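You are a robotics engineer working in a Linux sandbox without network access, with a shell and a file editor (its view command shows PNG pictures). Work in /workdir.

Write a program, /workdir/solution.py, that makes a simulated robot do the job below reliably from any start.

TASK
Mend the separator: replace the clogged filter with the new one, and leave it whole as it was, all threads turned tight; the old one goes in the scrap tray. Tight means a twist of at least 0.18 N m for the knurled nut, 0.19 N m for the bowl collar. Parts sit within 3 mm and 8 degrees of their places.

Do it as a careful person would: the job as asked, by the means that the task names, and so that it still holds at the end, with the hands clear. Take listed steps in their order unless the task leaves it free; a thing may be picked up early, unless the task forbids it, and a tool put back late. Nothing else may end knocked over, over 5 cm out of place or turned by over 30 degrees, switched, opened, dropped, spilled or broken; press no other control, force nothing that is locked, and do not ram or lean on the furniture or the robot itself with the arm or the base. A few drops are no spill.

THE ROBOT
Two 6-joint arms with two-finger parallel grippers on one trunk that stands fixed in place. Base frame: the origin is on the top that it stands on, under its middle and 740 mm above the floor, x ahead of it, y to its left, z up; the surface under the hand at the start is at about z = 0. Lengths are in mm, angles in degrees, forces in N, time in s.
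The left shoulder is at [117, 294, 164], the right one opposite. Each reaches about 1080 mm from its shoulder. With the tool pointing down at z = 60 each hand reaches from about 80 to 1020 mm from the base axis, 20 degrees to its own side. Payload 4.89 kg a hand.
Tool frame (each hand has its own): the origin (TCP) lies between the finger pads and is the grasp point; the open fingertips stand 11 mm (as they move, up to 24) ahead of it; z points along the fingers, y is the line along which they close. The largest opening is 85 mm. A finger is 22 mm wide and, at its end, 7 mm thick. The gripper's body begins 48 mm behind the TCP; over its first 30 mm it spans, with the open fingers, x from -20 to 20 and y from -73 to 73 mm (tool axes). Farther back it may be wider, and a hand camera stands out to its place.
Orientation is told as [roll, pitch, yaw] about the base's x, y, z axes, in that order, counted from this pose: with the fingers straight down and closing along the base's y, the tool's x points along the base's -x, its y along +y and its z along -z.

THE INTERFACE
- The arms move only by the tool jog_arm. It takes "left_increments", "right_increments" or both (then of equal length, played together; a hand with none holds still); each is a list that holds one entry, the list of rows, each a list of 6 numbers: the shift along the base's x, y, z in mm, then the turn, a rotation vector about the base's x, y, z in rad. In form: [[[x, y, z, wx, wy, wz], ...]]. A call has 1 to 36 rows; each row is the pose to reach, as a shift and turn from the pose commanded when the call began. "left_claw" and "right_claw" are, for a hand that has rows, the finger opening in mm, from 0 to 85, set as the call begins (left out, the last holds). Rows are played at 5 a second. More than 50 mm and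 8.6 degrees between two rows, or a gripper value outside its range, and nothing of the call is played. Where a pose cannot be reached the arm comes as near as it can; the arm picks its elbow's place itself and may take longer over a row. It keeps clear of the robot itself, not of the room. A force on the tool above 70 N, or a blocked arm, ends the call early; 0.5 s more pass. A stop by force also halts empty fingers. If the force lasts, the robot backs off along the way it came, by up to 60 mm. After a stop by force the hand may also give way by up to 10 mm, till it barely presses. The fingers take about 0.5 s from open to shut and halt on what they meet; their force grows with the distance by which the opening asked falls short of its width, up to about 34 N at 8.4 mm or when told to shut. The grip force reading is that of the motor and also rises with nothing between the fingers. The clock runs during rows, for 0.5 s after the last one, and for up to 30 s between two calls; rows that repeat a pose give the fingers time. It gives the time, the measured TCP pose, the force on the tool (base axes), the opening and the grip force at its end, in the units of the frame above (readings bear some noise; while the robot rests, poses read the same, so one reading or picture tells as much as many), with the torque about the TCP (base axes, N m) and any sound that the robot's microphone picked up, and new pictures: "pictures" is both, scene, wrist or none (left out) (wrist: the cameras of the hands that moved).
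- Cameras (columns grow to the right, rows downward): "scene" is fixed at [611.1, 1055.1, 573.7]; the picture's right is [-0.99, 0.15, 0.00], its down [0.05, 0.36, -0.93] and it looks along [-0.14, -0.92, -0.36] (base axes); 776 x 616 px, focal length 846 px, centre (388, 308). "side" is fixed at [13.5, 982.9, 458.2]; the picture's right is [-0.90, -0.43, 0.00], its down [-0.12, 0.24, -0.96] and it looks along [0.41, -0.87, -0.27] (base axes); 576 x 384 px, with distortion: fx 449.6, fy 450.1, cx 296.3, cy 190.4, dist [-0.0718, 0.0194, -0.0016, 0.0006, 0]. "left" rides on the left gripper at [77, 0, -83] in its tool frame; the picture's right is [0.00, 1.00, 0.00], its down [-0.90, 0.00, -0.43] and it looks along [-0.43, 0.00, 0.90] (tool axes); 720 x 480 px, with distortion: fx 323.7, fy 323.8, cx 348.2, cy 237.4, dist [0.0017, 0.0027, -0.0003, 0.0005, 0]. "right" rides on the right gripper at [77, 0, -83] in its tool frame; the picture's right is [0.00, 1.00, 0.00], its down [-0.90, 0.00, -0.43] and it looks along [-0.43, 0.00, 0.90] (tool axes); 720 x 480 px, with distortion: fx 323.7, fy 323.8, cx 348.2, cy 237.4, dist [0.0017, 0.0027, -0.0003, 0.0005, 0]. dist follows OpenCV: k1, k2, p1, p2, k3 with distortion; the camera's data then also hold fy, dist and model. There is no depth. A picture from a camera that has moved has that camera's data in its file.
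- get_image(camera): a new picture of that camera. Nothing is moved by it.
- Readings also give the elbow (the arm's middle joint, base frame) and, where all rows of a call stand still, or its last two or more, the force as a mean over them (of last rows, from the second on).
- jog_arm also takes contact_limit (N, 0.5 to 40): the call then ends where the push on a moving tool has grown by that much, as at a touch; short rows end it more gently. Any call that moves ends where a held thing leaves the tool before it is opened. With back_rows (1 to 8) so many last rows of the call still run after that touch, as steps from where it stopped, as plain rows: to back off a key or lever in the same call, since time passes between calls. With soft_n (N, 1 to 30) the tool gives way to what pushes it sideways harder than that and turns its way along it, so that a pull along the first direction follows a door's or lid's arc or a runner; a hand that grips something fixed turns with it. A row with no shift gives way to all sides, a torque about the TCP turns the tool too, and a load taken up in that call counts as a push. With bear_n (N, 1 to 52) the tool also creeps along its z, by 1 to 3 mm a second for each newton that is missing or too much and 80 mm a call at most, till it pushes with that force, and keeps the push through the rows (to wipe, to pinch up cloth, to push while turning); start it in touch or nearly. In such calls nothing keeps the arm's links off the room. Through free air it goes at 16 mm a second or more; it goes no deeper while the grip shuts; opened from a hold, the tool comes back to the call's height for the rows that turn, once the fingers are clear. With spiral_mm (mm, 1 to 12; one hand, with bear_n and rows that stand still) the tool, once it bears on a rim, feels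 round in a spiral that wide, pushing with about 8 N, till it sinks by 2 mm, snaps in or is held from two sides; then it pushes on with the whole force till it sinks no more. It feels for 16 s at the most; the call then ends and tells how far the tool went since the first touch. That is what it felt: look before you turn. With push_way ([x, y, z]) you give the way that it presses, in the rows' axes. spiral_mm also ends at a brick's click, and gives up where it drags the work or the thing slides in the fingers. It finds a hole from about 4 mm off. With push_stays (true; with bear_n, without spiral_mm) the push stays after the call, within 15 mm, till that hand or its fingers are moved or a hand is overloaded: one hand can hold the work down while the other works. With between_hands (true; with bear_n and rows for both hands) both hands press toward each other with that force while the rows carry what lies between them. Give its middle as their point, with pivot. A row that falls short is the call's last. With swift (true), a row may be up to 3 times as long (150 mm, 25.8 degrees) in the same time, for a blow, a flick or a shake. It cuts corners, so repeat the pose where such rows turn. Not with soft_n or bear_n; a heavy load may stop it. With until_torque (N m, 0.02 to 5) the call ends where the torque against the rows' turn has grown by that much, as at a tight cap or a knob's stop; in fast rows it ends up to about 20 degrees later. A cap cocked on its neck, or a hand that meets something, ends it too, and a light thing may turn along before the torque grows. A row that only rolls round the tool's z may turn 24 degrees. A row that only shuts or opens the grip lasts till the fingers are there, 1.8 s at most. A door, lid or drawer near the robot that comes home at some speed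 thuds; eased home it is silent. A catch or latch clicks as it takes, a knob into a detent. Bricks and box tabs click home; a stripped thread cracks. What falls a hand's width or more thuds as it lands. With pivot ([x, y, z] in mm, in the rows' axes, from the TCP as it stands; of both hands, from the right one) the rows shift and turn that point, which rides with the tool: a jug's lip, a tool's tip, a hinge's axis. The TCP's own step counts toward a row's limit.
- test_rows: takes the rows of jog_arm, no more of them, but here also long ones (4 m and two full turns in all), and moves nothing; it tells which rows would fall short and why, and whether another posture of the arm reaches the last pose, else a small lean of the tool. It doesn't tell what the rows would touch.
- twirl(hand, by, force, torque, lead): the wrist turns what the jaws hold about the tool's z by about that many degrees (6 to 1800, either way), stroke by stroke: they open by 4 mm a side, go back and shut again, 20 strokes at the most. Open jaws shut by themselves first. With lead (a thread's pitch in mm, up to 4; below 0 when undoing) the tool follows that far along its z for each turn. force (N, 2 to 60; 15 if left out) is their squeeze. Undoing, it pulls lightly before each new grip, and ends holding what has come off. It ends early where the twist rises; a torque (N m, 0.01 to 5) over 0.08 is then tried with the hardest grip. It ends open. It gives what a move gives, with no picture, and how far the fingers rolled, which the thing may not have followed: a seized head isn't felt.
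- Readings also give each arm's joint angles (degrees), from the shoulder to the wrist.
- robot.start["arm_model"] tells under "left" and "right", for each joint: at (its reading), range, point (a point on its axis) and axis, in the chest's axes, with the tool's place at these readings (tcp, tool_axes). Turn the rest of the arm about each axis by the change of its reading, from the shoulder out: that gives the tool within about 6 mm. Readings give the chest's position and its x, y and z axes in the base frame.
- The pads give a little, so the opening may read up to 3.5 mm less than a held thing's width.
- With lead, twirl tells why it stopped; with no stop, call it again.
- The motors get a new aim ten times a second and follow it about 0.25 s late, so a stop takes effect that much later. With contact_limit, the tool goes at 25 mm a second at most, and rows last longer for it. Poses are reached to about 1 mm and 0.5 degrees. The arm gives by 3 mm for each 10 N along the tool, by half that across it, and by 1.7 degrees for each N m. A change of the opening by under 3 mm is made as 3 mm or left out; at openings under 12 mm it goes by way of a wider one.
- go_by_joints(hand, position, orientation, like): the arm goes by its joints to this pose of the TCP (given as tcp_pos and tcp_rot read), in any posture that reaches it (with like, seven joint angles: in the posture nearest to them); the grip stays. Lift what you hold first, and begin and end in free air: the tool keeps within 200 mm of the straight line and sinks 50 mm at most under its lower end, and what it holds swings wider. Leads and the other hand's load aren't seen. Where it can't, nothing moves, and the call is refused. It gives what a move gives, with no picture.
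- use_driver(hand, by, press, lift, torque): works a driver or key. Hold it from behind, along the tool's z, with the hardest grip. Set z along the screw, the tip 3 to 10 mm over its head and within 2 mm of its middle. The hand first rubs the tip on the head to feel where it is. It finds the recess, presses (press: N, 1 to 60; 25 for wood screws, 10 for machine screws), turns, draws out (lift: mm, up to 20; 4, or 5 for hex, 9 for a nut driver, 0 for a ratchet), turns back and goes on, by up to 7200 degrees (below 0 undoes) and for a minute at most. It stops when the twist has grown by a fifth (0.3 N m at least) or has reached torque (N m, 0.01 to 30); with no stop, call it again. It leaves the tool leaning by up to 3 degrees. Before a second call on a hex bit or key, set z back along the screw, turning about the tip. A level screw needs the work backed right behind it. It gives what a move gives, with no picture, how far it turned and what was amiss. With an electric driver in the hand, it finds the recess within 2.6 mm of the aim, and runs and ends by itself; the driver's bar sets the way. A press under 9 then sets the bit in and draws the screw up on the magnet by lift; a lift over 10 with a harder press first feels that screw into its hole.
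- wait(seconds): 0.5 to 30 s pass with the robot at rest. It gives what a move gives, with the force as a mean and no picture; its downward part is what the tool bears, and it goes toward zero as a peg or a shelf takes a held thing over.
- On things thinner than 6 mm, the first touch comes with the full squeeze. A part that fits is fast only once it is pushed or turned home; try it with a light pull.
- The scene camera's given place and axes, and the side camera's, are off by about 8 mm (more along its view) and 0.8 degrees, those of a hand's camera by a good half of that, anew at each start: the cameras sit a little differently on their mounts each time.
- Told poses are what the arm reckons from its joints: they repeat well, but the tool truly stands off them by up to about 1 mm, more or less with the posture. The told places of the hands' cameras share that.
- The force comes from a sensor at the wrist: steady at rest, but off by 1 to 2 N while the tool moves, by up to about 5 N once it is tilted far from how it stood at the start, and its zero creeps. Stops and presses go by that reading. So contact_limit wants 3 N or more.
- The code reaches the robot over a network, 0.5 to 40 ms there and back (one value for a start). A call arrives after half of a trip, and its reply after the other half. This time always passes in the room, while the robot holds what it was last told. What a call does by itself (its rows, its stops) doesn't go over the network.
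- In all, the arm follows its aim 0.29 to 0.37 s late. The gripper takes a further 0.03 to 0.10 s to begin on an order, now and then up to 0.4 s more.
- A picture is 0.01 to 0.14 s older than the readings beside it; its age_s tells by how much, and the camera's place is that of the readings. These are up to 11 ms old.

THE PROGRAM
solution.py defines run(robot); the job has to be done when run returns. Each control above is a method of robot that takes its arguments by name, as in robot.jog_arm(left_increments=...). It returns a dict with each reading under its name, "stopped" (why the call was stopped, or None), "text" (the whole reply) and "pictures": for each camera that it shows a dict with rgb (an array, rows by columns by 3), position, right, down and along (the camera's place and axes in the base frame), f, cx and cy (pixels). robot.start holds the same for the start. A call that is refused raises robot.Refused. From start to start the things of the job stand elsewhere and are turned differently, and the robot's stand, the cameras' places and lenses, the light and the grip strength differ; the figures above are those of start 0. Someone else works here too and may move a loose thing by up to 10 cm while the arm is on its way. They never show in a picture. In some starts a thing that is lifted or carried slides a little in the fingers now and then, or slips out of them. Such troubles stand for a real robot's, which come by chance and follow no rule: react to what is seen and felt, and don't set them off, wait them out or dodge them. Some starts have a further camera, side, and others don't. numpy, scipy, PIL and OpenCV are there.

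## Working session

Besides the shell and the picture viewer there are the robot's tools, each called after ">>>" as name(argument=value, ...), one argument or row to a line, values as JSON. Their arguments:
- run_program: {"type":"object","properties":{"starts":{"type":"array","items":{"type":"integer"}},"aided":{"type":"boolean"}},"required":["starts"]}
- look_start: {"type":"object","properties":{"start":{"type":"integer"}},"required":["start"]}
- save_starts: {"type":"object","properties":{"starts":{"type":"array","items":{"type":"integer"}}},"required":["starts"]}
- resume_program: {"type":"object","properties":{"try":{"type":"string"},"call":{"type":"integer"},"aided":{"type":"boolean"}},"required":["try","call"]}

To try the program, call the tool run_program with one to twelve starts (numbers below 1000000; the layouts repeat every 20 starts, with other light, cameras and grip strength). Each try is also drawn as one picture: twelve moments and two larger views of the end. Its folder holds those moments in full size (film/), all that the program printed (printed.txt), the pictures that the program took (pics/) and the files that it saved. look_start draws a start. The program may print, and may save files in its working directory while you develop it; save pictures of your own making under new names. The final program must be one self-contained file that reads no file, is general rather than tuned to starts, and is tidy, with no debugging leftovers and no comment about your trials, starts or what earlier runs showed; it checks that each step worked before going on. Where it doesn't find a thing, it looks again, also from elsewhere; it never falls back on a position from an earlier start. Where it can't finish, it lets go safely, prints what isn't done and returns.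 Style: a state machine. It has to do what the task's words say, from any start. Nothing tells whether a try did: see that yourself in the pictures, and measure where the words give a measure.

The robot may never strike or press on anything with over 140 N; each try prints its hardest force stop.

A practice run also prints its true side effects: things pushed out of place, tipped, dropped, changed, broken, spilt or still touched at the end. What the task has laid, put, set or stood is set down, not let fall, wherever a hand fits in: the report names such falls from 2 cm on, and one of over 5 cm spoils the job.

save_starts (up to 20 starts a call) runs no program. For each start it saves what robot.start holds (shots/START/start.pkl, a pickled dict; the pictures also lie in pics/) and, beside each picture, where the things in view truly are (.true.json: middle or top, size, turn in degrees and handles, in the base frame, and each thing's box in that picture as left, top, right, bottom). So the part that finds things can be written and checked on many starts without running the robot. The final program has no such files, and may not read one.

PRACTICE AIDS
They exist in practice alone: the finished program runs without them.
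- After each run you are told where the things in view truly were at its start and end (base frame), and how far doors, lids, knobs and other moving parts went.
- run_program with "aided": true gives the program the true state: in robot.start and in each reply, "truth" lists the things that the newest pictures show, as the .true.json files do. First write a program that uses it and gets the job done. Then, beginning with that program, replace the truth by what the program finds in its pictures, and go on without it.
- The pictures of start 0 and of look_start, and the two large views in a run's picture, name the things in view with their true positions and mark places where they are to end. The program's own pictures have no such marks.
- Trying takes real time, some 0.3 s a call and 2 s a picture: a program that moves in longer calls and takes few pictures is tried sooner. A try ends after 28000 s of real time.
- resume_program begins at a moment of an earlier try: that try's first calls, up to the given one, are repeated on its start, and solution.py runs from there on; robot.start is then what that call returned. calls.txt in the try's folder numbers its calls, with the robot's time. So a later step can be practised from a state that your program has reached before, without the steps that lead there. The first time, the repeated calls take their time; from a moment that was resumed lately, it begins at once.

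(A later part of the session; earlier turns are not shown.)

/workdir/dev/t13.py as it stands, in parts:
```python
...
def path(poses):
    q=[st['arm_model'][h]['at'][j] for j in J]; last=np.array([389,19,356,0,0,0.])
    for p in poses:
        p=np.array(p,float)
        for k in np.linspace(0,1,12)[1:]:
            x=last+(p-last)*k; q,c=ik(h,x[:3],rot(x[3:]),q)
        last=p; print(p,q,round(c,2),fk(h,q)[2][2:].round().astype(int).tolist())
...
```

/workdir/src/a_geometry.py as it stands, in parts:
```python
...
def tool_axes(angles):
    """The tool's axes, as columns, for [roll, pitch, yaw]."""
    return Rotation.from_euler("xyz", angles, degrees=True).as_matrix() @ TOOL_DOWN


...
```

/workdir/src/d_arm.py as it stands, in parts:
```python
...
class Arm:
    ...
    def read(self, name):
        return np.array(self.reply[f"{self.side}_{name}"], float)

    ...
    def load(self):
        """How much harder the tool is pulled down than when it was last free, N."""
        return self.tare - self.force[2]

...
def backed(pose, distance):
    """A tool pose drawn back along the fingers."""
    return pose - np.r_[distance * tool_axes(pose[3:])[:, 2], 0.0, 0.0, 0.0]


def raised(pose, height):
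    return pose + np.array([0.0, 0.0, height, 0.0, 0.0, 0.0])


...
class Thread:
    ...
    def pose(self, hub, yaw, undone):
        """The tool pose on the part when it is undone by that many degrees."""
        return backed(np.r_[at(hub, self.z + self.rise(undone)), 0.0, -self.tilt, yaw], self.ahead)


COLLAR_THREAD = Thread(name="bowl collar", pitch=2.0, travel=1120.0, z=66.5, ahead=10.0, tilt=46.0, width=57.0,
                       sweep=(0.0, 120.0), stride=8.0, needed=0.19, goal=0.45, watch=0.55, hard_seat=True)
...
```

```bash
cd /workdir; cat src/b_vision.py
```

```text
# ---------------------------------------------------------------------------- vision

BOARD_TINT = np.array([0.60, 0.785, 1.0])
# Hue from, hue to, and the saturations between which a pixel comes to count.
COLOURS = {
    "blue": (185.0, 240.0, 0.12, 0.20),
    "red": (-25.0, 13.0, 0.41, 0.49),
    "orange": (10.0, 32.0, 0.36, 0.58),
    "bronze": (27.0, 50.0, 0.45, 0.65),
    "brass": (28.0, 65.0, 0.24, 0.32),
    "green": (63.0, 172.0, 0.14, 0.24),
    "brown": (5.0, 45.0, 0.08, 0.20),
}


def ramp(x, width):
    return np.clip(0.5 + x / width, 0.0, 1.0)


class View:
    """A picture of the hand camera, with the camera's mount and colour cast corrected."""

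    def __init__(self, picture, mount=None, gains=(1.0, 1.0, 1.0)):
        self.picture = picture
        left, _, right = np.linalg.svd(np.array([picture[k] for k in ("right", "down", "along")]).T)
        self.told_axes = left @ right
        self.matrix = np.array([[picture["f"], 0, picture["cx"]],
                                [0, picture.get("fy", picture["f"]), picture["cy"]], [0, 0, 1]], float)
        self.dist = np.array(picture.get("dist", np.zeros(5)), float)
        self.remount(np.zeros(6) if mount is None else mount)
        rgb = picture["rgb"].astype(np.float32) * (np.float32(gains) / 255)
        self.rgb = np.clip(cv2.GaussianBlur(rgb, (0, 0), 0.7), 0, 1)
        self.hsv = cv2.cvtColor(self.rgb, cv2.COLOR_RGB2HSV)
        self.lab = cv2.cvtColor(self.rgb, cv2.COLOR_RGB2Lab) * np.float32([0.7, 1.0, 1.0])
        self.maps = {}

    def remount(self, mount):
        self.eye = np.asarray(self.picture["position"], float) + self.told_axes @ mount[:3]
        self.axes = self.told_axes @ turn(mount[3:])

    def project(self, points):
        q = (np.asarray(points, float) - self.eye) @ self.axes
        depth = np.maximum(q[..., 2], 1.0)
        x, y = np.clip(q[..., 0] / depth, -3, 3), np.clip(q[..., 1] / depth, -3, 3)
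        k1, k2, p1, p2, k3 = self.dist
        r2 = x * x + y * y
        radial = 1 + r2 * (k1 + r2 * (k2 + r2 * k3))
        u = x * radial + 2 * p1 * x * y + p2 * (r2 + 2 * x * x)
        v = y * radial + 2 * p2 * x * y + p1 * (r2 + 2 * y * y)
        return np.stack([u, v], -1) * np.diag(self.matrix)[:2] + self.matrix[:2, 2]

    def rays(self, pixels):
        flat = cv2.undistortPoints(np.reshape(pixels, (-1, 1, 2)).astype(float), self.matrix, self.dist)
        return np.c_[flat[:, 0], np.ones(len(flat))] @ self.axes.T

    def on_level(self, pixels, z):
        rays = self.rays(pixels)
        return self.eye + rays * ((z - self.eye[2]) / np.minimum(rays[:, 2:], -1e-3))

    def sees(self, pixels, margin=3):
        rows, cols = self.rgb.shape[:2]
        u, v = pixels[..., 0], pixels[..., 1]
        return (u > margin) & (u < cols - 1 - margin) & (v > margin) & (v < rows - 1 - margin)

    @staticmethod
    def sample(image, pixels):
        return cv2.remap(image, pixels.astype(np.float32), None, cv2.INTER_LINEAR)

    def colour(self, name):
        """How well each pixel has the named colour, 0 to 1."""
        if name not in self.maps:
            hue, sat, val = cv2.split(self.hsv)
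            if name == "soot":
                score = ramp(0.40 - val, 0.12) * (0.4 + 0.6 * self.colour("brown"))
                score = score * (1 - self.colour("blue")) * (1 - self.colour("red")) * ramp(0.6 - sat, 0.15)
            else:
                low, high, pale, full = COLOURS[name]
                glare = ramp(val - 0.95, 0.06) * (low > 0)      # where red is clipped, warm colours go pale yellow
                high = high + 18 * glare
                off = np.abs((hue - (low + high) / 2 + 180) % 360 - 180)
                score = ramp((high - low) / 2 - off, 4.0) * ramp(sat + 0.06 * glare - (pale + full) / 2, full - pale)
                score = score * ramp(val - 0.07, 0.04)
                if name == "brass":
                    score = np.maximum(score, ramp(val - 0.92, 0.04) * ramp(sat - 0.1, 0.06) * (off < 25))
            self.maps[name] = score.astype(np.float32)
        return self.maps[name]


def white_balance(view):
    """Channel gains that give the work board its known tint."""
    board = view.rgb[view.colour("blue") > 0.9]
    if len(board) < 3000:
        return np.ones(3)
    lit = board[board[:, 2] >= np.median(board[:, 2])]
    gains = BOARD_TINT / np.median(lit / lit[:, 2:], axis=0)
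    green = np.clip(gains[1] / np.sqrt(gains[0] * gains[2]), 0.92, 1.08)
    warm = np.clip(np.sqrt(gains[0] / gains[2]), 0.94, 1.06) ** 0.5
    return np.array([warm, green, 1 / warm])


def outline(part, pose, eye):
    """Points and tangents on the edges of a part that can be seen from `eye`."""
    axis, sight = pose.axis, eye - pose.foot
    level = sight @ axis
    reach = np.linalg.norm(sight - level * axis)
    near = unit(sight - level * axis) if reach > 1e-6 else across(axis)[0]
    side = np.cross(axis, near)
    points, tangents = [], []

    def arc(radius, height, half):
        count = max(3, int(half / np.pi * (14 + 2.2 * radius)))
        angle = ((np.arange(count) + 0.5) / count * 2 - 1)[:, None] * half
        points.append(pose.point(height) + radius * (np.cos(angle) * near + np.sin(angle) * side))
        tangents.append(np.cos(angle) * side - np.sin(angle) * near)

    for radius, low, high in part.tiers:
        half = np.arccos(min(1.0, radius / max(reach, 1e-6)))
        for height, facing in ((high, level > high), (low, level < low)):
            if facing:
                arc(radius, height, np.pi)
                if 0 < part.hole < radius and abs(level - height) > 0.4 * reach:
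                    arc(part.hole, height, np.pi)
            elif half > 0.3:
                arc(radius, height, half)
        if half > 0.3:
            heights = np.linspace(low, high, int((high - low) / 2.5) + 3)[1:-1, None]
            for sign in (1, -1):
                points.append(pose.point(heights) + radius * (np.cos(half) * near + sign * np.sin(half) * side))
                tangents.append(np.tile(axis, (len(heights), 1)))
    points, tangents = np.vstack(points), np.vstack(tangents)
    if len(part.tiers) > 1:
        way = points[:, None] + unit(eye - points)[:, None] * np.geomspace(0.5, 80, 40)[:, None] - pose.foot
        height = way @ axis
        radial = np.linalg.norm(way - height[..., None] * axis, axis=-1)
        hidden = np.any([(radial < r - 0.1) & (height > a) & (height < b) for r, a, b in part.tiers], (0, 2))
        points, tangents = points[~hidden], tangents[~hidden]
    return points, tangents


def find_edges(view, points, tangents, reach):
    """For each model point the strongest colour edge across it, within `reach` pixels."""
    pixels = view.project(points)
    along = unit(view.project(points + 0.2 * tangents) - pixels)
    normals = np.c_[-along[:, 1], along[:, 0]]
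    steps = np.arange(-reach - 1.0, reach + 1.01, 0.5)
    line = pixels[:, None] + steps[None, :, None] * normals[:, None]
    profile = sum(view.sample(view.lab, line + k * along[:, None]) for k in (-0.8, 0.0, 0.8)) / 3
    slope = np.linalg.norm(profile[:, 2:] - profile[:, :-2], axis=-1)
    steps = steps[1:-1]
    peak = (slope[:, 1:-1] >= slope[:, :-2]) & (slope[:, 1:-1] >= slope[:, 2:])
    merit = peak * slope[:, 1:-1] * np.exp(-0.5 * (steps[1:-1] / (0.8 * reach)) ** 2)
    best, rows = merit.argmax(1) + 1, np.arange(len(points))
    before, top, after = (slope[rows, best + k] for k in (-1, 0, 1))
    shift = steps[best] + 0.25 * (before - after) / np.minimum(before - 2 * top + after, -1e-6)
    weight = np.clip((top - 1.0) / 4.0, 0, 1) * (merit.max(1) > 0) * view.sees(pixels, reach + 2)
    return pixels + np.clip(shift, -reach, reach)[:, None] * normals, normals, weight


def adjust(state, sigmas, place, part, views, reaches):
    """Robust least squares of `state` on edges.  `place(state)` gives the part's pose and may
    remount the views; `sigmas` are the spreads of the prior about the first state."""
    first, state = np.array(state, float), np.array(state, float)
    sigmas = np.array(sigmas, float)
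    for reach in reaches:
        pose = place(state)
        frame = np.array([*across(pose.axis), pose.axis])
        matches = []
        for view in views:
            points, tangents = outline(part, pose, view.eye)
            matches.append((points - pose.foot, *find_edges(view, points, tangents, reach)))

        def misses(s):
            moved = place(s)
            spin = turn(np.cross(frame[2], moved.axis))
            return np.concatenate([((v.project(moved.foot + m[0] @ spin.T) - m[1]) * m[2]).sum(1)
                                   for v, m in zip(views, matches)])

        strength = np.concatenate([m[3] for m in matches])
        miss = misses(state)
        nudges = np.diag(np.minimum(sigmas, 1.0) * 1e-2)
        slopes = np.array([(misses(state + n) - miss) / n.sum() for n in nudges]).T
        step = np.zeros(len(state))
        for scale in (0.6 * reach, 0.35 * reach, 0.25 * reach, 0.25 * reach):
            weight = strength / (1 + ((miss + slopes @ step) / scale) ** 2)
            step = np.linalg.solve(slopes.T @ (slopes * weight[:, None]) + np.diag(sigmas ** -2),
                                   -slopes.T @ (miss * weight) - (state - first) * sigmas ** -2)
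        state = state + step
    borne = np.minimum(2 * strength, 1) * (np.abs(misses(state)) < 1.2)
    shares = [float(b.mean()) for b in np.split(borne, np.cumsum([len(m[0]) for m in matches])[:-1])]
    return state, shares


def fit(views, part, pose, shifts, tilts=(), reaches=(7, 5, 3, 2, 2)):
    """Refine a pose.  `shifts` and `tilts` list what may change, as (direction, spread)."""
    ways = np.array([way for way, _ in (*shifts, *tilts)], float)
    n = len(shifts)

    def place(state):
        axis = turn(np.radians(state[n:] @ ways[n:])) @ pose.axis
        return Pose(pose.point(part.middle) + state[:n] @ ways[:n] - part.middle * axis, axis)

    sigmas = [spread for _, spread in (*shifts, *tilts)]
    state, shares = adjust(np.zeros(len(ways)), sigmas, place, part, views, reaches)
    result = place(state)
    result.support = min(shares)
    return result


LEVEL = (((1, 0, 0), 5.0), ((0, 1, 0), 5.0))
ANY_WAY = (*LEVEL, ((0, 0, 1), 5.0))
NEARBY = np.array([(0, 0), (0, 4), (0, -4), (4, 0), (-4, 0)])     # pixels: where else a fit is begun


def silhouette(view, part, pose):
    """Pixels inside the picture of a part, and pixels just round it."""
    first, second = across(pose.axis)
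    angle = np.linspace(0, 2 * np.pi, 24, endpoint=False)[:, None]
    ring = np.cos(angle) * first + np.sin(angle) * second
    hulls = [view.project(np.vstack([pose.point(low) + r * ring, pose.point(high) + r * ring]))
             for r, low, high in part.tiers]
    corner = np.floor(np.vstack(hulls).min(0)) - 8
    size = np.minimum(np.ceil(np.vstack(hulls).max(0) - corner).astype(int) + 8, 600)
    body = np.zeros(size[::-1], np.uint8)
    for hull in hulls:
        cv2.fillConvexPoly(body, cv2.convexHull(np.int32(np.round((hull - corner) * 8))), 1, shift=3)
    rim = cv2.dilate(body, cv2.getStructuringElement(cv2.MORPH_ELLIPSE, (9, 9))) - body
    return (np.argwhere(body)[:, ::-1] + corner).astype(int), (np.argwhere(rim)[:, ::-1] + corner).astype(int)


def match(view, members, reach):
    """The shift in pixels, up to `reach`, at which (part, pose) pairs fit their colours best."""
    total = 0
    for part, pose in members:
        inside, rim = silhouette(view, part, pose)
        low, high = rim.min(0), rim.max(0) + 1
        kernel = np.zeros((high - low)[::-1], np.float32)
        kernel[tuple((inside - low).T[::-1])] = 1 / len(inside)
        kernel[tuple((rim - low).T[::-1])] = -0.7 / len(rim)
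        cols, rows = np.meshgrid(*(np.arange(a - reach, b + reach) for a, b in zip(low, high)))
        window = view.sample(view.colour(part.colour), np.dstack([cols, rows]))
        total = total + cv2.matchTemplate(window, kernel, cv2.TM_CCORR) / len(members)
    _, score, _, where = cv2.minMaxLoc(total)
    return np.array(where, float) - reach, score


def slide(view, pose, height, shift):
    """The pose moved level so that its point at `height` moves by `shift` in the picture."""
    point = pose.point(height)
    return Pose(pose.foot + view.on_level(view.project(point) + shift, point[2])[0] - point, pose.axis)


def sight(view, part, pose, reach, beside=()):
    """A part within `reach` pixels of a pose, at that pose's height and lean, or None.
    `beside` lists (part, pose) pairs that stand with it."""
    pose = slide(view, pose, part.middle, match(view, [(part, pose), *beside], reach)[0])
    if beside:
        pose = slide(view, pose, part.middle, match(view, [(part, pose)], 6)[0])
    tries = [fit([view], part, slide(view, pose, part.middle, start), LEVEL, reaches=(3, 2, 2)) for start in NEARBY]
    best = max(tries, key=lambda p: p.support + 0.5 * likeness(view, part, p))
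    return best if best.support > 0.45 and likeness(view, part, best) > 0.3 else None


def sight_head(view, stack, hub, reach):
    """The open head, with the parts that are on its stem, within `reach` pixels of a place, or None."""
    pose = Pose(at(hub, 0.0), UP)
    marks = [(part, Pose(at(hub, z), UP)) for part, z in stack.items()] or [(STEM, pose)]
    shift, alike = match(view, marks, reach)
    tiers = [(r, z + low, z + high) for part, z in stack.items() for r, low, high in part.tiers]
    head = Part("head", STEM.colour, (*HEAD_TIERS, *STEM.tiers, *tiers))
    tries = [fit([view], head, slide(view, pose, STEM.middle, shift + 2 * start), LEVEL) for start in NEARBY]
    best = max(tries, key=lambda p: p.support)
    return best if best.support > 0.45 and alike > 0.25 else None


def likeness(view, part, pose):
    return match(view, [(part, pose)], 0)[1]


MOUNT_SPREAD = np.array([4.0, 4.0, 4.0, 0.008, 0.008, 0.008])


def calibrate(views, sightings):
    """The camera's true seat on the hand and the separator's axis, from views of the drain."""
    pixels = [v.project(s.point(BOWL.middle)) for v, s in zip(views, sightings)]
    sigmas = np.r_[50.0, 50.0, MOUNT_SPREAD]

    def place(state):
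        for view in views:
            view.remount(state[2:])
        return Pose(at(state, BOWL.seat), UP)

    def misses(state):
        point = place(state).point(BOWL.middle)
        return np.concatenate([v.project(point) - p for v, p in zip(views, pixels)])

    first = np.r_[np.mean([s.foot[:2] for s in sightings], axis=0), np.zeros(6)]
    state = first.copy()
    for scale in (10.0, 3.0, 1.5, 1.0, 1.0):
        miss = misses(state)
        slopes = np.array([(misses(state + n) - miss) / n.sum() for n in np.diag(sigmas * 1e-3)]).T
        weight = 1 / (1 + (miss / scale) ** 2) / 0.3 ** 2
        state = state + np.linalg.solve(slopes.T @ (slopes * weight[:, None]) + np.diag(sigmas ** -2),
                                        -slopes.T @ (miss * weight) - (state - first) * sigmas ** -2)
    return state[2:], state[:2], np.linalg.norm(misses(state).reshape(-1, 2), axis=1)
```

```bash
cd /workdir; cat src/c_places.py; cat dev/debug.py; cat dev/drops.py; cat dev/ed.py; ls runs | tail -40
```

```text
# A plan of the table: a grid of points that pictures are sampled on.
CELL = 2.0
PLAN = np.dstack(np.meshgrid(np.arange(-40, 700, CELL), np.arange(-440, 560, CELL), indexing="ij"))


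def plan_pixels(view, z):
    return view.project(np.dstack([PLAN, np.full(PLAN.shape[:2], z)]))


def plan_of(view, colour, z):
    """A colour map of the picture, laid out on the level `z`."""
    return view.sample(view.colour(colour), plan_pixels(view, z))


@dataclass
class Box:
    """Something oblong on the table, seen from above."""
    centre: np.ndarray
    yaw: float
    size: tuple
    top: float

    def ahead(self, xy, quarter=0):
        """How far points lie from its middle along its first side, or a quarter turn on."""
        return (np.asarray(xy)[..., :2] - self.centre) @ heading(self.yaw + 90 * quarter)

    def depth(self, xy):
        """How far points lie inside its edge."""
        return np.minimum(*(self.size[quarter] / 2 - np.abs(self.ahead(xy, quarter)) for quarter in (0, 1)))


def find_box(inside, around, size, top, least):
    """The oblong of `size` that is fullest of the plan `inside` and ringed by `around`, or None."""
    half = int((np.hypot(*size) / 2 + 12) / CELL)
    grid = np.dstack(np.mgrid[-half:half + 1, -half:half + 1]) * CELL

    def best_at(yaw):
        depth = Box(np.zeros(2), yaw, size, top).depth(grid)
        body, ring = ramp(depth, CELL), ramp(-depth, CELL) * ramp(depth + 10, CELL)
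        score = sum(cv2.filter2D(plan, -1, np.float32(kernel / kernel.sum()), borderType=cv2.BORDER_CONSTANT)
                    for plan, kernel in ((inside, body), (around, ring))) / 2
        cell = np.unravel_index(score.argmax(), score.shape)
        return float(score[cell]), yaw, cell

    _, yaw, _ = max(map(best_at, np.arange(-90.0, 90.0, 10.0)))
    _, yaw, _ = max(map(best_at, yaw + np.arange(-4.0, 5.0, 4.0)))
    score, yaw, cell = max(map(best_at, yaw + np.arange(-2.0, 2.1, 1.0)))
    return Box(PLAN[cell].copy(), yaw, size, top) if score > least else None


def find_board(view):
    blue = plan_of(view, "blue", BOARD_Z)
    return find_box(blue, 1 - blue, (280.0, 580.0), BOARD_Z, 0.72)


def find_plate(view, board):
    blue, red = plan_of(view, "blue", PLATE_Z), plan_of(view, "red", PLATE_Z)
    return find_box(np.float32((1 - blue) * (1 - red) * (board.depth(PLAN) > 0)), blue, (110.0, 150.0), PLATE_Z, 0.75)


def find_tray(view):
    red = plan_of(view, "red", TRAY_RIM_Z - 2)
    return find_box(red, 1 - red, (100.0, 90.0), TRAY_RIM_Z, 0.75)


def patch_plan(view, part, z):
    """How much each point on the level `z` looks like a lone patch of the part's colour and size."""
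    reach = np.linalg.norm(np.mgrid[-16:17, -16:17], axis=0) * CELL
    disc, ring = reach <= 0.85 * part.radius, (reach > part.radius + 6) & (reach < part.radius + 14)
    pixels = plan_pixels(view, z)
    kernel = np.float32(disc / disc.sum() - ring / ring.sum())
    score = cv2.GaussianBlur(cv2.filter2D(view.sample(view.colour(part.colour), pixels), -1, kernel), (0, 0), 1.0)
    clear_of_fingers = pixels[..., 1] < view.matrix[1, 2] + 50
    return score * clear_of_fingers


def patches(views, part, allowed, levels):
    """Points in space where two pictures agree on such a patch, and their scores."""
    agreed = np.array([np.sqrt(np.sort([patch_plan(view, part, z) for view in views], axis=0)[-2:].clip(0).prod(0))
                       for z in levels])
    score = agreed.max(0) * allowed
    peaks = (score > 0.15) & (score == cv2.dilate(score, np.ones((13, 13), np.uint8)))
    return np.c_[PLAN[peaks], levels[agreed.argmax(0)[peaks]]], score[peaks]


def is_bare(view, board, xy, radius):
    """Whether a picture shows nothing but the board within `radius` of a place."""
    blue = cv2.blur(plan_of(view, "blue", BOARD_Z), (7, 7))
    return blue[(np.linalg.norm(PLAN - xy, axis=-1) < radius) & (board.depth(PLAN) > 10)].min() > 0.3


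def leaning(lean, way):
    """An axis that leans by so many degrees toward a heading."""
    return at(np.sin(np.radians(lean)) * heading(way), np.cos(np.radians(lean)))


def merit(views, part, pose):
    return pose.support + 0.5 * np.mean([likeness(view, part, pose) for view in views])


def fit_loosely(views, part, pose):
    return fit(views, part, pose, ANY_WAY, [(way, 12.0) for way in across(pose.axis)])


def fit_ring(views, part, point):
    """The pose of a ring whose middle or upper face is near a point, however it stands, leans or lies."""
    axes = [UP] + [leaning(lean, way) for lean, ways in ((25, range(0, 360, 60)), (55, range(0, 360, 60)),
                                                         (90, range(0, 180, 30))) for way in ways]
    tries = [fit_loosely(views, part, Pose(point - sunk * UP - part.middle * axis, axis))
             for axis in axes for sunk in (0.0, part.height - part.middle)]
    best = fit_loosely(views, part, max(tries, key=lambda pose: merit(views, part, pose)))
    return best if best.axis[2] >= 0 else best.flipped(part)


def fit_bowl(views, point):
    """The pose of the bowl whose drain is near a point."""
    ways = range(0, 360, 15)
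    seeds = [(UP, 0)] + [(leaning(lean, way), 0) for lean in (12, 25, 45, 70) for way in ways]
    seeds += [(leaning(97, way), collar) for collar in (-10, 0, 10, 20) for way in ways]
    tries = [(fit_loosely(views, with_collar(collar), Pose(point - BOWL.middle * axis, axis)), collar)
             for axis, collar in seeds]
    best, collar = max(tries, key=lambda pair: pair[0].support)
    return fit_loosely(views, with_collar(collar), best)


def fit_standing(views, part, foot):
    """The pose of a part that stands level near a point.  Each picture is fitted by itself."""
    first, second = (fit([view], with_collar(0) if part is BOWL else part, Pose(foot, UP), LEVEL) for view in views)
    agree = apart(first.foot, second.foot) < 3
    return Pose((first.foot + second.foot) / 2, UP, agree * min(first.support, second.support))


def fit_on_stem(views, part, hub):
    """The pose of a part that is on the stem, at any height, or None."""
    heights = np.arange(part.seat - 1, STEM_TOP + 2, 2.5)
    seeds = sorted((Pose(at(hub, z), UP) for z in heights), key=lambda pose: -merit(views, part, pose))
    shifts = (((1, 0, 0), 1.0), ((0, 1, 0), 1.0), ((0, 0, 1), 3.0))
    tries = [fit(views, part, pose, shifts, reaches=(4, 3, 2, 2)) for pose in seeds[:5]]
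    best = max(tries, key=lambda pose: merit(views, part, pose))
    alike = min(likeness(view, part, best) for view in views)
    return best if best.support > 0.5 and alike > 0.3 and apart(best.foot, hub) < 4 else None


# ---- practice logging
import functools, time as _time, zlib
np.set_printoptions(precision=1, suppress=True, linewidth=200)
_N = [0, 0]; _LOG = open('log.txt', 'w'); _TRUTH = {}
def _log(*a):
    print(f'{_N[0]}/{_N[1]}', *a, file=_LOG, flush=True)
def _fmt(v):
    if isinstance(v, Pose): return f"P({v.foot} t{v.tilt:.1f} ax{np.round(v.axis[:2]*57.3,1)} s{v.support:.2f})"
    if isinstance(v, (Part, Thread)): return v.name
    if isinstance(v, Reach): return f"G({v.tool} c{v.cost:.0f})"
    if isinstance(v, View): return 'view'
    if isinstance(v, (tuple, list)): return '(' + ' '.join(map(_fmt, v)) + ')'
    if isinstance(v, float): return f"{v:.2f}"
    return str(v)
class _Spy:
    def __init__(s, r): s._r = r; s.start = r.start; s.Refused = r.Refused; s.seen = {}
    def __getattr__(s, n):
        def f(**k):
            o = getattr(s._r, n)(**k); _N[0] += 1
            if n == 'test_rows': return o
            _N[1] += 'right' in (o.get('pictures') or {})
            h = 'left' if 'left_increments' in k else 'right'
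            heard = [l for l in o['text'].split('\n') if 'heard' in l]
            st = o.get('stopped') or ''
            if st or heard: _log('   !', o.get('clock'), 'touch' if 'force on the tool changed' in st else st.replace('(right hand): ', '')[:90], *heard, o.get(h + '_tcp_pos'), o.get(h + '_ft_force'), o.get(h + '_grip_width'))
            if o.get('pictures') and o.get('truth'):
                for t in o['truth']:
                    if 'centre' not in t: continue
                    _TRUTH[t['name']] = t
                    now = (t['centre'], t['tilt']); old = s.seen.get(t['name'])
                    if old is None or np.abs(np.subtract(now[0], old[0])).max() > 1.5 or abs(now[1] - old[1]) > 1.5:
                        if old is not None or t['name'] in ('new filter', 'separator head', 'scrap tray'): _log('   T', t['name'], now, 'yaw', t['yaw'], 'tcp', o.get(h + '_tcp_pos'))
                        s.seen[t['name']] = now
            return o
        return f
def _wrap(cls, name, after=None):
    g = getattr(cls, name)
    @functools.wraps(g)
    def f(self, *a, **k):
        if name in _STATES: _log('==', name, self.arm.reply['clock'])
        try: r = g(self, *a, **k)
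        except Trouble as e:
            if name in _STATES: _log('   TROUBLE', e)
            raise
        if name not in _STATES: _log('  ', name, _fmt(a), '->', _fmt(r), after(self) if after else '')
        return r
    setattr(cls, name, f)
_STATES = Job.STEPS + ('find_dropped', 'back_off', 'give_up')
_TW = []
_twist_at = Arm.twist_at
def _tw_at(self, pose, hub):
    r = _twist_at(self, pose, hub); _TW.append(f"{pose[5]:.0f}:{r:.2f}"); return r
Arm.twist_at = _tw_at
_load = Arm.load.fget
def _ld(self):
    r = _load(self); _LD.append(round(float(r), 1)); return r
_LD = []; Arm.load = property(_ld)
def _pop(l, n=14):
    r = f"n{len(l)} " + ' '.join(map(str, l[-n:])); l.clear(); return r
#HOOKS
for _n in _STATES: _wrap(Job, _n)
for _n, _a in dict(calibrate=lambda s: f"{s.hub} mount {s.mount.round(5).tolist()} gains {s.gains.round(3).tolist()}", centre_on_hub=lambda s: s.hub, examine=None,
                   close_in=lambda s: f"w{s.arm.opening} {_fmt(s.grip)}", check_grip=lambda s: s.grip.foot, lower=None, sink=lambda s: f"{s.held_pose().foot[2]:.1f}", take_off=lambda s: _pop(_LD),
                   comes_free=lambda s: _pop(_LD), idle_twist=lambda s: _pop(_TW, 0)[:4], screw_down=lambda s: _fmt(list(s.undone.values())) + _pop(_TW), on_stem=None).items():
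    _wrap(Job, _n, _a)
_bare = is_bare
def is_bare(view, board, xy, radius):
    r = _bare(view, board, xy, radius)
    if not r: _log('   not bare', xy)
    return r
_run = run
def run(robot):
    _run(_Spy(robot))
_CHANCE = {'remove_bowl': .5, 'remove_nut': .7, 'remove_baffle': .7, 'scrap_filter': .6, 'fit_filter': .9, 'fit_baffle': .3, 'fit_nut': .3, 'fit_bowl': .3}
Job.PATIENCE = 9
def _maybe_drop(self):
    if not hasattr(self, '_rng'):
        self._rng = np.random.default_rng(zlib.crc32(self.arm.robot.start['pictures']['right']['rgb'].tobytes())); self._did = set()
    rng = self._rng
    if self.step in self._did or not self.held or self.held in self.stack: return
    self._did.add(self.step)
    if rng.random() > _CHANCE.get(self.step, 0): return
    way = heading(rng.uniform(0, 360)); far = rng.uniform(0, 150 if self.held is BOWL else 105)
    xy = self.hub + far * way; xy[0] = min(xy[0], self.hub[0] + 105)
    pose = np.r_[xy, self.safe_height() + 2, rng.normal(0, 1, 2), 0.0]
    self.travel(pose)
    go = np.r_[way * rng.choice([-1, 1]), np.zeros(4)]
    _log('   DROP', self.held.name, xy - self.hub)
    self.arm.holding = False
    self.arm.play([pose + go * k for k in (20, 40, 45)], claw=self.held.width + 15)
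    raise Dropped('let go on purpose')
def _hook(name):
    g = getattr(Job, name)
    def f(self, *a, **k):
        _maybe_drop(self); return g(self, *a, **k)
    setattr(Job, name, f)
for _n in ('set_aside', 'put_on', 'find_tray_again'): _hook(_n)
def _corrupt(name, chance, do):
    g = getattr(Job, name)
    def f(self, *a, **k):
        if not hasattr(self, '_rng2'): self._rng2 = np.random.default_rng(1 + zlib.crc32(self.arm.robot.start['pictures']['right']['rgb'].tobytes()))
        r = self._rng2
        if r.random() < chance:
            d = heading(r.uniform(0, 360)) * r.uniform(15, 100)
            if do(self, d, *a): _log('   MOVED', name, _fmt(a), d)
        return g(self, *a, **k)
    setattr(Job, name, f)
def _mv_part(self, d, part):
    if part in self.loose and self.loose[part].foot[2] < 9:
        f = self.loose[part].foot + [*d, 0]
        if self.board.depth(f) > 15 and self.plate.depth(f) < -20: self.loose[part] = Pose(f, UP); return True
def _mv_tray(self, d): self.tray.centre = self.tray.centre + d; return True
def _mv_hub(self, d): self.plate.centre = self.plate.centre + d * [.6, 1]; return True
_corrupt('pick_up', .3, _mv_part); _corrupt('find_tray_again', .3, _mv_tray); _corrupt('centre_on_hub', .08, _mv_hub)
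_NEXT = {'remove_bowl': ('undo_nut', BOWL, 'separator bowl'), 'remove_nut': ('remove_baffle', NUT, 'knurled nut'), 'remove_baffle': ('scrap_filter', BAFFLE, 'baffle disc'), 'scrap_filter': ('fit_filter', OLD, 'clogged filter'),
         'fit_filter': (None, NEW, 'new filter'), 'fit_baffle': (None, BAFFLE, 'baffle disc'), 'fit_nut': (None, NUT, 'knurled nut'), 'fit_bowl': (None, BOWL, 'separator bowl')}
_back_off = Job.back_off
def _bo(self):
    r = _back_off(self); n = self.__dict__.setdefault('_fails', Counter()); n[self.step] += 1
    if n[self.step] < 2 or self.step not in _NEXT: return r
    nxt, part, name = _NEXT[self.step]; c = np.array(_TRUTH[name]['centre'])
    _log('   SKIP', name, _TRUTH[name]['centre'], _TRUTH[name]['tilt'], _TRUTH[name]['yaw'])
    for yaw in (90, -90, 0):
        p = upright(c, max(self.safe_height(), c[2] + 130), yaw)
        if self.arm.can_reach(self.route(p)) and clearance(p, 85, self.solids()) > 5: self.look(p)
    self.lost = None; self.loose[part] = Pose(at(c, c[2] - part.height / 2), UP)
    return nxt if nxt and (part is not BOWL or apart(c, self.hub) > 45) else 'done'
Job.back_off = _bo
def sub(path, old, new):
    s=open(path).read(); assert s.count(old)==1,(path,old[:60],s.count(old)); open(path,'w').write(s.replace(old,new))
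def between(path, a, b, new):
    s=open(path).read(); assert s.count(a)==1,(a,s.count(a)); i=s.index(a); j=s.index(b,i) if b else len(s); open(path,'w').write(s[:i]+new+s[j:])
A,B,C,D,E_,F=['/workdir/src/'+n for n in ('a_geometry.py','b_vision.py','c_places.py','d_arm.py','e_bench.py','f_job.py')]
016_start4
016_start5
016_start6
016_start7
016_start8
016_start9
017_start0
017_start1
017_start10
017_start13
017_start15
017_start17
017_start2
017_start3
017_start4
017_start5
017_start7
017_start8
018_start20
018_start21
018_start22
018_start23
018_start24
018_start25
018_start26
018_start27
018_start28
018_start29
018_start30
018_start31
019_start20
019_start27
019_start32
019_start33
019_start34
019_start35
019_start36
019_start37
019_start38
019_start39
```

```bash
cd /workdir; grep -n -B6 -A6 "cannot reach" runs/019_start38/log.txt | cut -c1-260; echo ------; grep -n -B8 -A3 "cannot reach" runs/019_start20/log.txt | cut -c1-260; cat layouts.txt | head -30; cat dev/kin.py
```

```text
130-483/86    T bowl collar ([290.0, -5.0, 68.0], 0) yaw 40.0 tcp [289.8, -5.4, 190.1]
131-485/87    on_stem (bowl) -> P([289.9  -4.8  62.9] t0.0 ax[0. 0.] s0.84) 
132-485/87 == tighten_collar 945.1
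133-487/88    centre_on_hub () -> view [290.2  -4.7]
134-511/88    idle_twist (bowl collar) -> ([  0.  12.  24.  36.  48.  60.  72.  84.  96. 108. 120.] (0.17 0.15 0.07 0.17 0.15 0.03 0.07 -0.08 -0.06 -0.17 -0.14)) n11 
135-577/88    screw_down (bowl collar) -> 0.52 (-16.40 -60.00)n27 89:-0.07 86:-0.20 84:0.08 82:-0.14 80:-0.04 78:-0.28 76:-0.27 74:0.03 72:-0.03 70:0.20 68:-0.03 66:0.43 64:0.59 64:0.07
136:579/88    TROUBLE the right arm cannot reach a pose
137-579/88 == back_off 1119.5
138-581/88 == tighten_collar 1121.8
139-583/89    T vane ring ([290.0, -7.0, 72.0], 0) yaw -108.0 tcp [290.8, -4.4, 190.7]
140-583/89    T new filter ([291.0, -7.0, 90.0], 0) yaw -132.0 tcp [290.8, -4.4, 190.7]
141-583/89    T baffle disc ([290.0, -7.0, 108.0], 0) yaw 30.0 tcp [290.8, -4.4, 190.7]
142-583/89    T separator bowl ([290.0, -7.0, 107.0], 0) yaw -91.0 tcp [290.8, -4.4, 190.7]
------
123-393/79    check_grip (view) -> P([-1.7 -0.1 26.2] t179.1 ax[0.9 0. ] s0.87) [-0.1 -0.  24.9]
124-397/79    ! 730.9 touch [288.2, 142.1, 137.6] [-0.3, 0.8, -0.7] 30.3
125-398/79    ! 732.8 touch [288.0, 142.3, 129.2] [0.0, 0.8, 0.8] 30.3
126-398/79    sink (99.00 106.50) -> True 104.3
127-402/80    T baffle disc ([289.0, 142.0, 109.0], 0) yaw 130.0 tcp [288.3, 142.6, 164.3]
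128-404/81    on_stem (baffle disc) -> P([288.6 142.  104.3] t0.0 ax[0. 0.] s0.87) 
129-404/81 == fit_nut 744.5
130-410/83    examine (knurled nut [262.   96.   28.4]) -> P([261.7  96.   22. ] t0.0 ax[0. 0.] s0.95) 
131:413/83    TROUBLE the right arm cannot reach a pose
132-413/83 == back_off 761.8
133-415/83 == fit_nut 764.9
134-421/85    examine (knurled nut [261.7  96.   28.5]) -> P([261.9  95.9  22. ] t0.0 ax[0. 0.] s0.95) 
--- 0 L [600.9, 516.7, 327.8] [-0.1, 0.0, 0.0] R [388.8, 19.1, 356.0] [0.1, 0.1, -0.1] ['scene', 'right', 'left', 'side'] [-0.0, -0.2, 164.0]
    baffle disc [290.0, 145.0, 108.0] [31.0, 31.0, 9.0] -86.0 [104.0, 113.0]
    bowl collar [290.0, 145.0, 62.0] [57.0, 57.0, 19.0] -90.0 [52.0, 71.0]
    clogged filter [290.0, 145.0, 90.0] [26.0, 26.0, 28.0] -90.0 [76.0, 104.0]
    knurled nut [290.0, 145.0, 119.0] [27.0, 27.0, 12.0] -90.0 [113.0, 125.0]
    new filter [166.0, 42.0, 22.0] [26.0, 26.0, 28.0] 57.0 [8.0, 36.0]
    scrap tray [251.0, -43.0, 19.0] [100.0, 90.0, 22.0] 168.0 [8.0, 30.0]
    separator bowl [290.0, 145.0, 108.0] [47.0, 47.0, 91.0] -90.0 [62.0, 153.0]
    separator head [290.0, 145.0, 68.0] [150.0, 110.0, 119.0] -90.0 [8.0, 127.0]
    separator leaflet [551.0, 160.0, 133.0] [420.0, 193.0, 265.0] -89.0 [0.0, 265.0]
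    trap scrap [251.0, -43.0, 12.0] [94.0, 84.0] 168.0 None
    vane ring [290.0, 145.0, 72.0] [27.0, 27.0, 8.0] -90.0 [68.0, 76.0]
    work board [290.0, 145.0, 4.0] [580.0, 280.0, 8.0] -90.0 [0.0, 8.0]
--- 1 L [581.0, 336.0, 280.5] [0.0, 0.0, 0.0] R [554.8, -86.2, 291.4] [0.0, 0.0, 0.0] ['scene', 'right', 'left', 'side'] [-0.1, -0.0, 164.1]
    baffle disc [340.0, 95.0, 108.0] [31.0, 31.0, 9.0] -86.0 [104.0, 113.0]
    bowl collar [340.0, 95.0, 62.0] [57.0, 57.0, 19.0] -90.0 [52.0, 71.0]
    clogged filter [340.0, 95.0, 90.0] [26.0, 26.0, 28.0] -90.0 [76.0, 104.0]
    knurled nut [340.0, 95.0, 119.0] [27.0, 27.0, 12.0] -90.0 [113.0, 125.0]
    new filter [240.0, -83.0, 22.0] [26.0, 26.0, 28.0] 150.0 [8.0, 36.0]
    scrap tray [400.0, -125.0, 19.0] [100.0, 90.0, 22.0] -90.0 [8.0, 30.0]
    separator bowl [340.0, 95.0, 108.0] [47.0, 47.0, 91.0] -90.0 [62.0, 153.0]
    separator head [340.0, 95.0, 68.0] [150.0, 110.0, 119.0] -90.0 [8.0, 127.0]
    separator leaflet [603.0, 78.0, 133.0] [420.0, 193.0, 265.0] -91.0 [0.0, 265.0]
    trap scrap [400.0, -125.0, 12.0] [94.0, 84.0] -90.0 None
    vane ring [340.0, 95.0, 72.0] [27.0, 27.0, 8.0] -90.0 [68.0, 76.0]
    work board [340.0, 95.0, 4.0] [580.0, 280.0, 8.0] -90.0 [0.0, 8.0]
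--- 2 L [581.4, 340.2, 296.5] [0.0, 0.0, 0.0] R [456.1, -131.7, 386.6] [0.0, -0.1, 0.0] ['scene', 'right', 'left', 'side'] [0.0, 0.0, 163.9]
    baffle disc [340.0, 95.0, 108.0] [31.0, 31.0, 9.0] -86.0 [104.0, 113.0]
    bowl collar [340.0, 95.0, 62.0] [57.0, 57.0, 19.0] -90.0 [52.0, 71.0]
    clogged filter [340.0, 95.0, 90.0] [26.0, 26.0, 28.0] -90.0 [76.0, 104.0]
import numpy as np, pickle
from scipy.spatial.transform import Rotation as Rot
from scipy.optimize import least_squares
st=pickle.load(open('/workdir/shots/0/start.pkl','rb'))
R0=np.diag([-1.,1.,-1.])
def rot(rpy): return Rot.from_euler('xyz',rpy,degrees=True).as_matrix()@R0
J=[0,1,3,4,5,6]
def fk(h,q):
    m=st['arm_model'][h]; R=np.eye(3); t=np.array([0,0,164.]); pts=[]
    for j,qq in zip(J,q):
        a=np.array(m['axis'][j]); p=np.array(m['point'][j])
        pts.append(R@p+t)
        r=Rot.from_rotvec(a*np.radians(qq-m['at'][j])).as_matrix()
        t=t+R@(p-r@p); R=R@r
    return R@np.array(m['tcp'])+t, R@np.array(m['tool_axes']).T, np.array(pts)
def ik(h,p,R,q0):
    def f(q):
        a,b,_=fk(h,q); return np.r_[a-p,200*Rot.from_matrix(b@R.T).as_rotvec()]
    s=least_squares(f,q0); return s.x,s.cost
if __name__=='__main__':
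  for h in ['right']:
    for c in [(290,-5),(290,145),(390,-5),(390,145)]:
        print(h,c)
        q0,_=ik(h,np.array([*c,70.]),rot([0,-45,60]),[st['arm_model'][h]['at'][j] for j in J])
        for psis in (range(60,-61,-30),range(90,181,30)):
          q=q0
          for psi in psis:
            q,cost=ik(h,np.array([*c,70.]),rot([0,-45,psi]),q)
            print('  ',psi,q.round(),round(cost,2),fk(h,q)[2][2:].round().astype(int).tolist())
```

```bash
cd /workdir; cat > dev/t20.py <<'E'
import sys; sys.path.insert(0,'dev'); sys.path.insert(0,'.')
import numpy as np, kin
src=''.join(open('/workdir/src/'+n).read() for n in ('a_geometry.py','b_vision.py','c_places.py','d_arm.py','e_bench.py','f_job.py'))
exec(src)
h='right'; m=kin.st['arm_model'][h]
print([m['range'][j] for j in kin.J])
for hub in [(290,-5),(280,-15),(290,45),(340,-5),(290,145),(390,145),(240,-5),(290,-80),(220,-60),(220,145),(290,230),(470,145)]:
    print(hub)
    for name,f in (('grip',lambda p:p),('b25',lambda p:backed(p,25)),('b70',lambda p:backed(p,70)),('b25u60',lambda p:raised(backed(p,25),60))):
        q=[m['at'][j] for j in kin.J]; out=[]
        for yaw in range(-30,181,15):
            p=f(COLLAR_THREAD.pose(hub,yaw,0))
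            q,c=kin.ik(h,p[:3],tool_axes(p[3:]),q); out.append(f"{q[2]:.0f}"+('!' if c>1 else ''))
        print('   ',name.ljust(7),' '.join(out))
E
python3 dev/t20.py; grep -h "tcp" runs/019_start38/log.txt | head -0; python3 - <<'E'
import pickle
st=pickle.load(open('/workdir/shots/0/start.pkl','rb'))
print(st['arm_model']['right'])
E
```

```text
[[-170.0, 170.0], [-95.0, 112.0], [2.0, 164.0], [-66.0, 273.0], [-170.0, 170.0], [-175.0, 175.0]]
(290, -5)
    grip    121 129 136 142 147 151 154 154 151 144 136 127 118 110 102
    b25     119 128 136 143 149 154 157 156 152 145 135 125 116 107 99
    b70     115 125 135 144 151 158 161 159 153 143 133 122 111 101 92
    b25u60  116 125 134 141 147 152 154 153 148 140 131 121 112 103 95
(280, -15)
    grip    123 131 138 144 149 154 156 156 153 147 138 129 120 112 105
    b25     121 130 138 145 151 156 159 158 154 147 137 128 118 109 101
    b70     116 127 137 145 153 159 163 161 154 145 135 124 114 104 95
    b25u60  117 127 135 142 149 153 156 155 150 142 133 123 114 105 97
(290, 45)
    grip    112 121 128 134 140 144 146 146 144 139 132 123 113 104 96
    b25     110 120 128 135 141 146 149 149 146 140 131 121 111 101 93
    b70     106 117 127 136 144 150 153 153 148 140 130 119 107 96 86
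    b25u60  107 117 126 133 140 144 147 147 143 137 128 118 107 98 89
(340, -5)
    grip    120 128 134 140 145 148 150 149 145 138 130 120 111 103 95
    b25     118 127 135 141 147 151 152 151 146 138 129 119 109 100 92
    b70     115 125 135 143 150 155 157 154 147 137 126 115 104 94 85
    b25u60  115 124 132 139 145 149 150 148 143 135 125 115 105 96 88
(290, 145)
    grip    94 104 112 119 124 128 131 132 130 127 120 112 102 91 81
    b25     92 103 112 119 126 131 134 134 133 128 121 111 100 89 78
    b70     87 100 111 120 128 134 138 139 136 130 121 109 97 84 71
    b25u60  89 100 110 118 124 129 132 133 131 126 118 108 97 85 74
(390, 145)
    grip    91 101 108 114 119 123 124 124 121 116 109 99 88 77 66
    b25     90 100 109 116 121 125 127 126 123 117 109 98 86 73 61
    b70     86 99 109 118 125 130 132 131 126 119 108 96 82 67 52
    b25u60  87 98 107 114 120 124 126 125 121 115 106 95 82 70 57
(240, -5)
    grip    121 129 137 143 149 154 157 158 156 150 142 133 124 116 108
    b25     119 128 136 144 150 156 160 160 157 150 141 132 122 113 105
    b70     114 124 135 144 152 159 164 164 158 149 139 128 118 108 99
    b25u60  115 125 134 141 148 153 157 157 153 146 137 127 118 109 101
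(290, -80)
    grip    133 141 148 154 159 163 165 164 158 150 141 132 124 117 110
    b25     131 140 148 155 161 166 168 165 158 149 139 130 122 114 107
    b70     127 137 147 155 163 169 169 163 155 145 136 126 117 108 101
    b25u60  128 137 145 152 158 162 163 159 152 143 134 126 117 110 103
(220, -60)
    grip    130 138 146 152 158 163 168 168 164 157 149 140 132 124 117
    b25     127 136 145 152 159 166 171 170 164 156 147 138 129 121 114
    b70     122 132 142 152 160 168 172 167 161 153 143 134 125 116 108
    b25u60  124 133 141 149 156 162 165 163 158 150 142 133 125 117 110
(220, 145)
    grip    94 104 112 120 125 130 134 135 135 132 127 119 110 100 90
    b25     91 102 112 120 127 132 136 138 137 134 128 119 108 97 87
    b70     86 99 110 120 129 136 141 143 141 137 128 118 106 93 81
    b25u60  88 99 110 118 125 131 135 136 135 132 125 116 105 94 83
(290, 230)
    grip    76 87 97 104 110 114 117 118 117 114 108 100 90 78 65
    b25     74 86 97 105 112 117 120 121 120 116 109 100 88 75 61
    b70     68 83 96 106 114 121 125 126 124 119 111 99 86 70 54
    b25u60  70 83 94 103 110 116 119 120 118 114 107 97 85 72 57
(470, 145)
    grip    87 96 103 109 113 116 117 116 112 106 98 87 75 62 49
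    b25     86 96 104 111 116 119 120 118 114 107 97 85 72 58 43
    b70     83 95 106 114 120 124 125 122 117 108 97 82 67 49 28
    b25u60  83 94 103 109 115 118 119 117 112 105 95 82 68 53 36
{'at': [38.94, 5.37, 0.0, 83.03, 88.42, 89.84, 39.04], 'range': [[-170.0, 170.0], [-95.0, 112.0], [0.0, 0.0], [2.0, 164.0], [-66.0, 273.0], [-170.0, 170.0], [-175.0, 175.0]], 'point': [[60.0, -420.0, 0.0], [-26.7, -312.7, 0.0], [-26.7, -312.7, 0.0], [86.5, -389.6, 423.2], [391.3, -143.3, 434.2], [311.5, -44.5, 434.2], [389.1, 18.6, 334.2]], 'axis': [[0.0, 0.0, 1.0], [-0.6285, 0.7778, 0.0], [0.0, 0.0, 0.0], [-0.6285, 0.7778, 0.0], [0.6285, -0.7778, 0.0], [-0.7778, -0.6285, -0.0005], [-0.0014, 0.0025, -1.0]], 'slides': [False, False, False, False, False, False, False], 'tcp': [388.9, 19.0, 192.2], 'tool_axes': [[-1.0, 0.0017, 0.0014], [0.0017, 1.0, 0.0025], [-0.0014, 0.0025, -1.0]]}
```

```bash
cd /workdir; ls runs/019_start20; sed -n 408,425p runs/019_start20/calls.txt | cut -c1-400; sed -n 134,142p runs/019_start20/log.txt | cut -c1-250; sed -n 576,582p runs/019_start38/calls.txt | cut -c1-400
```

```text
calls.txt
film
film.png
log.txt
pics
printed.txt
solution.py
408 747.1 s test_rows
409 750.8 s jog_arm
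410 752.0 s jog_arm
411 753.1 s test_rows
412 760.9 s jog_arm
413 761.8 s jog_arm
414 763.2 s jog_arm
415 764.9 s jog_arm
416 764.9 s test_rows
417 770.1 s jog_arm
418 771.4 s jog_arm
419 771.4 s test_rows
420 774.7 s jog_arm
421 775.9 s jog_arm
422 778.4 s jog_arm
423 780.0 s jog_arm
424 780.0 s test_rows
425 781.3 s jog_arm
421/85    examine (knurled nut [261.7  96.   28.5]) -> P([261.9  95.9  22. ] t0.0 ax[0. 0.] s0.95) 
421/85    TROUBLE the hand has no room at the knurled nut
421/85 == back_off 775.9
423/85    SKIP knurled nut [262.0, 96.0, 28.0] 0 -6.0
576 1115.5 s jog_arm
577 1116.8 s jog_arm
578 1118.0 s jog_arm
579 1119.5 s jog_arm
580 1121.0 s jog_arm
581 1121.8 s jog_arm
582 1126.1 s jog_arm
```

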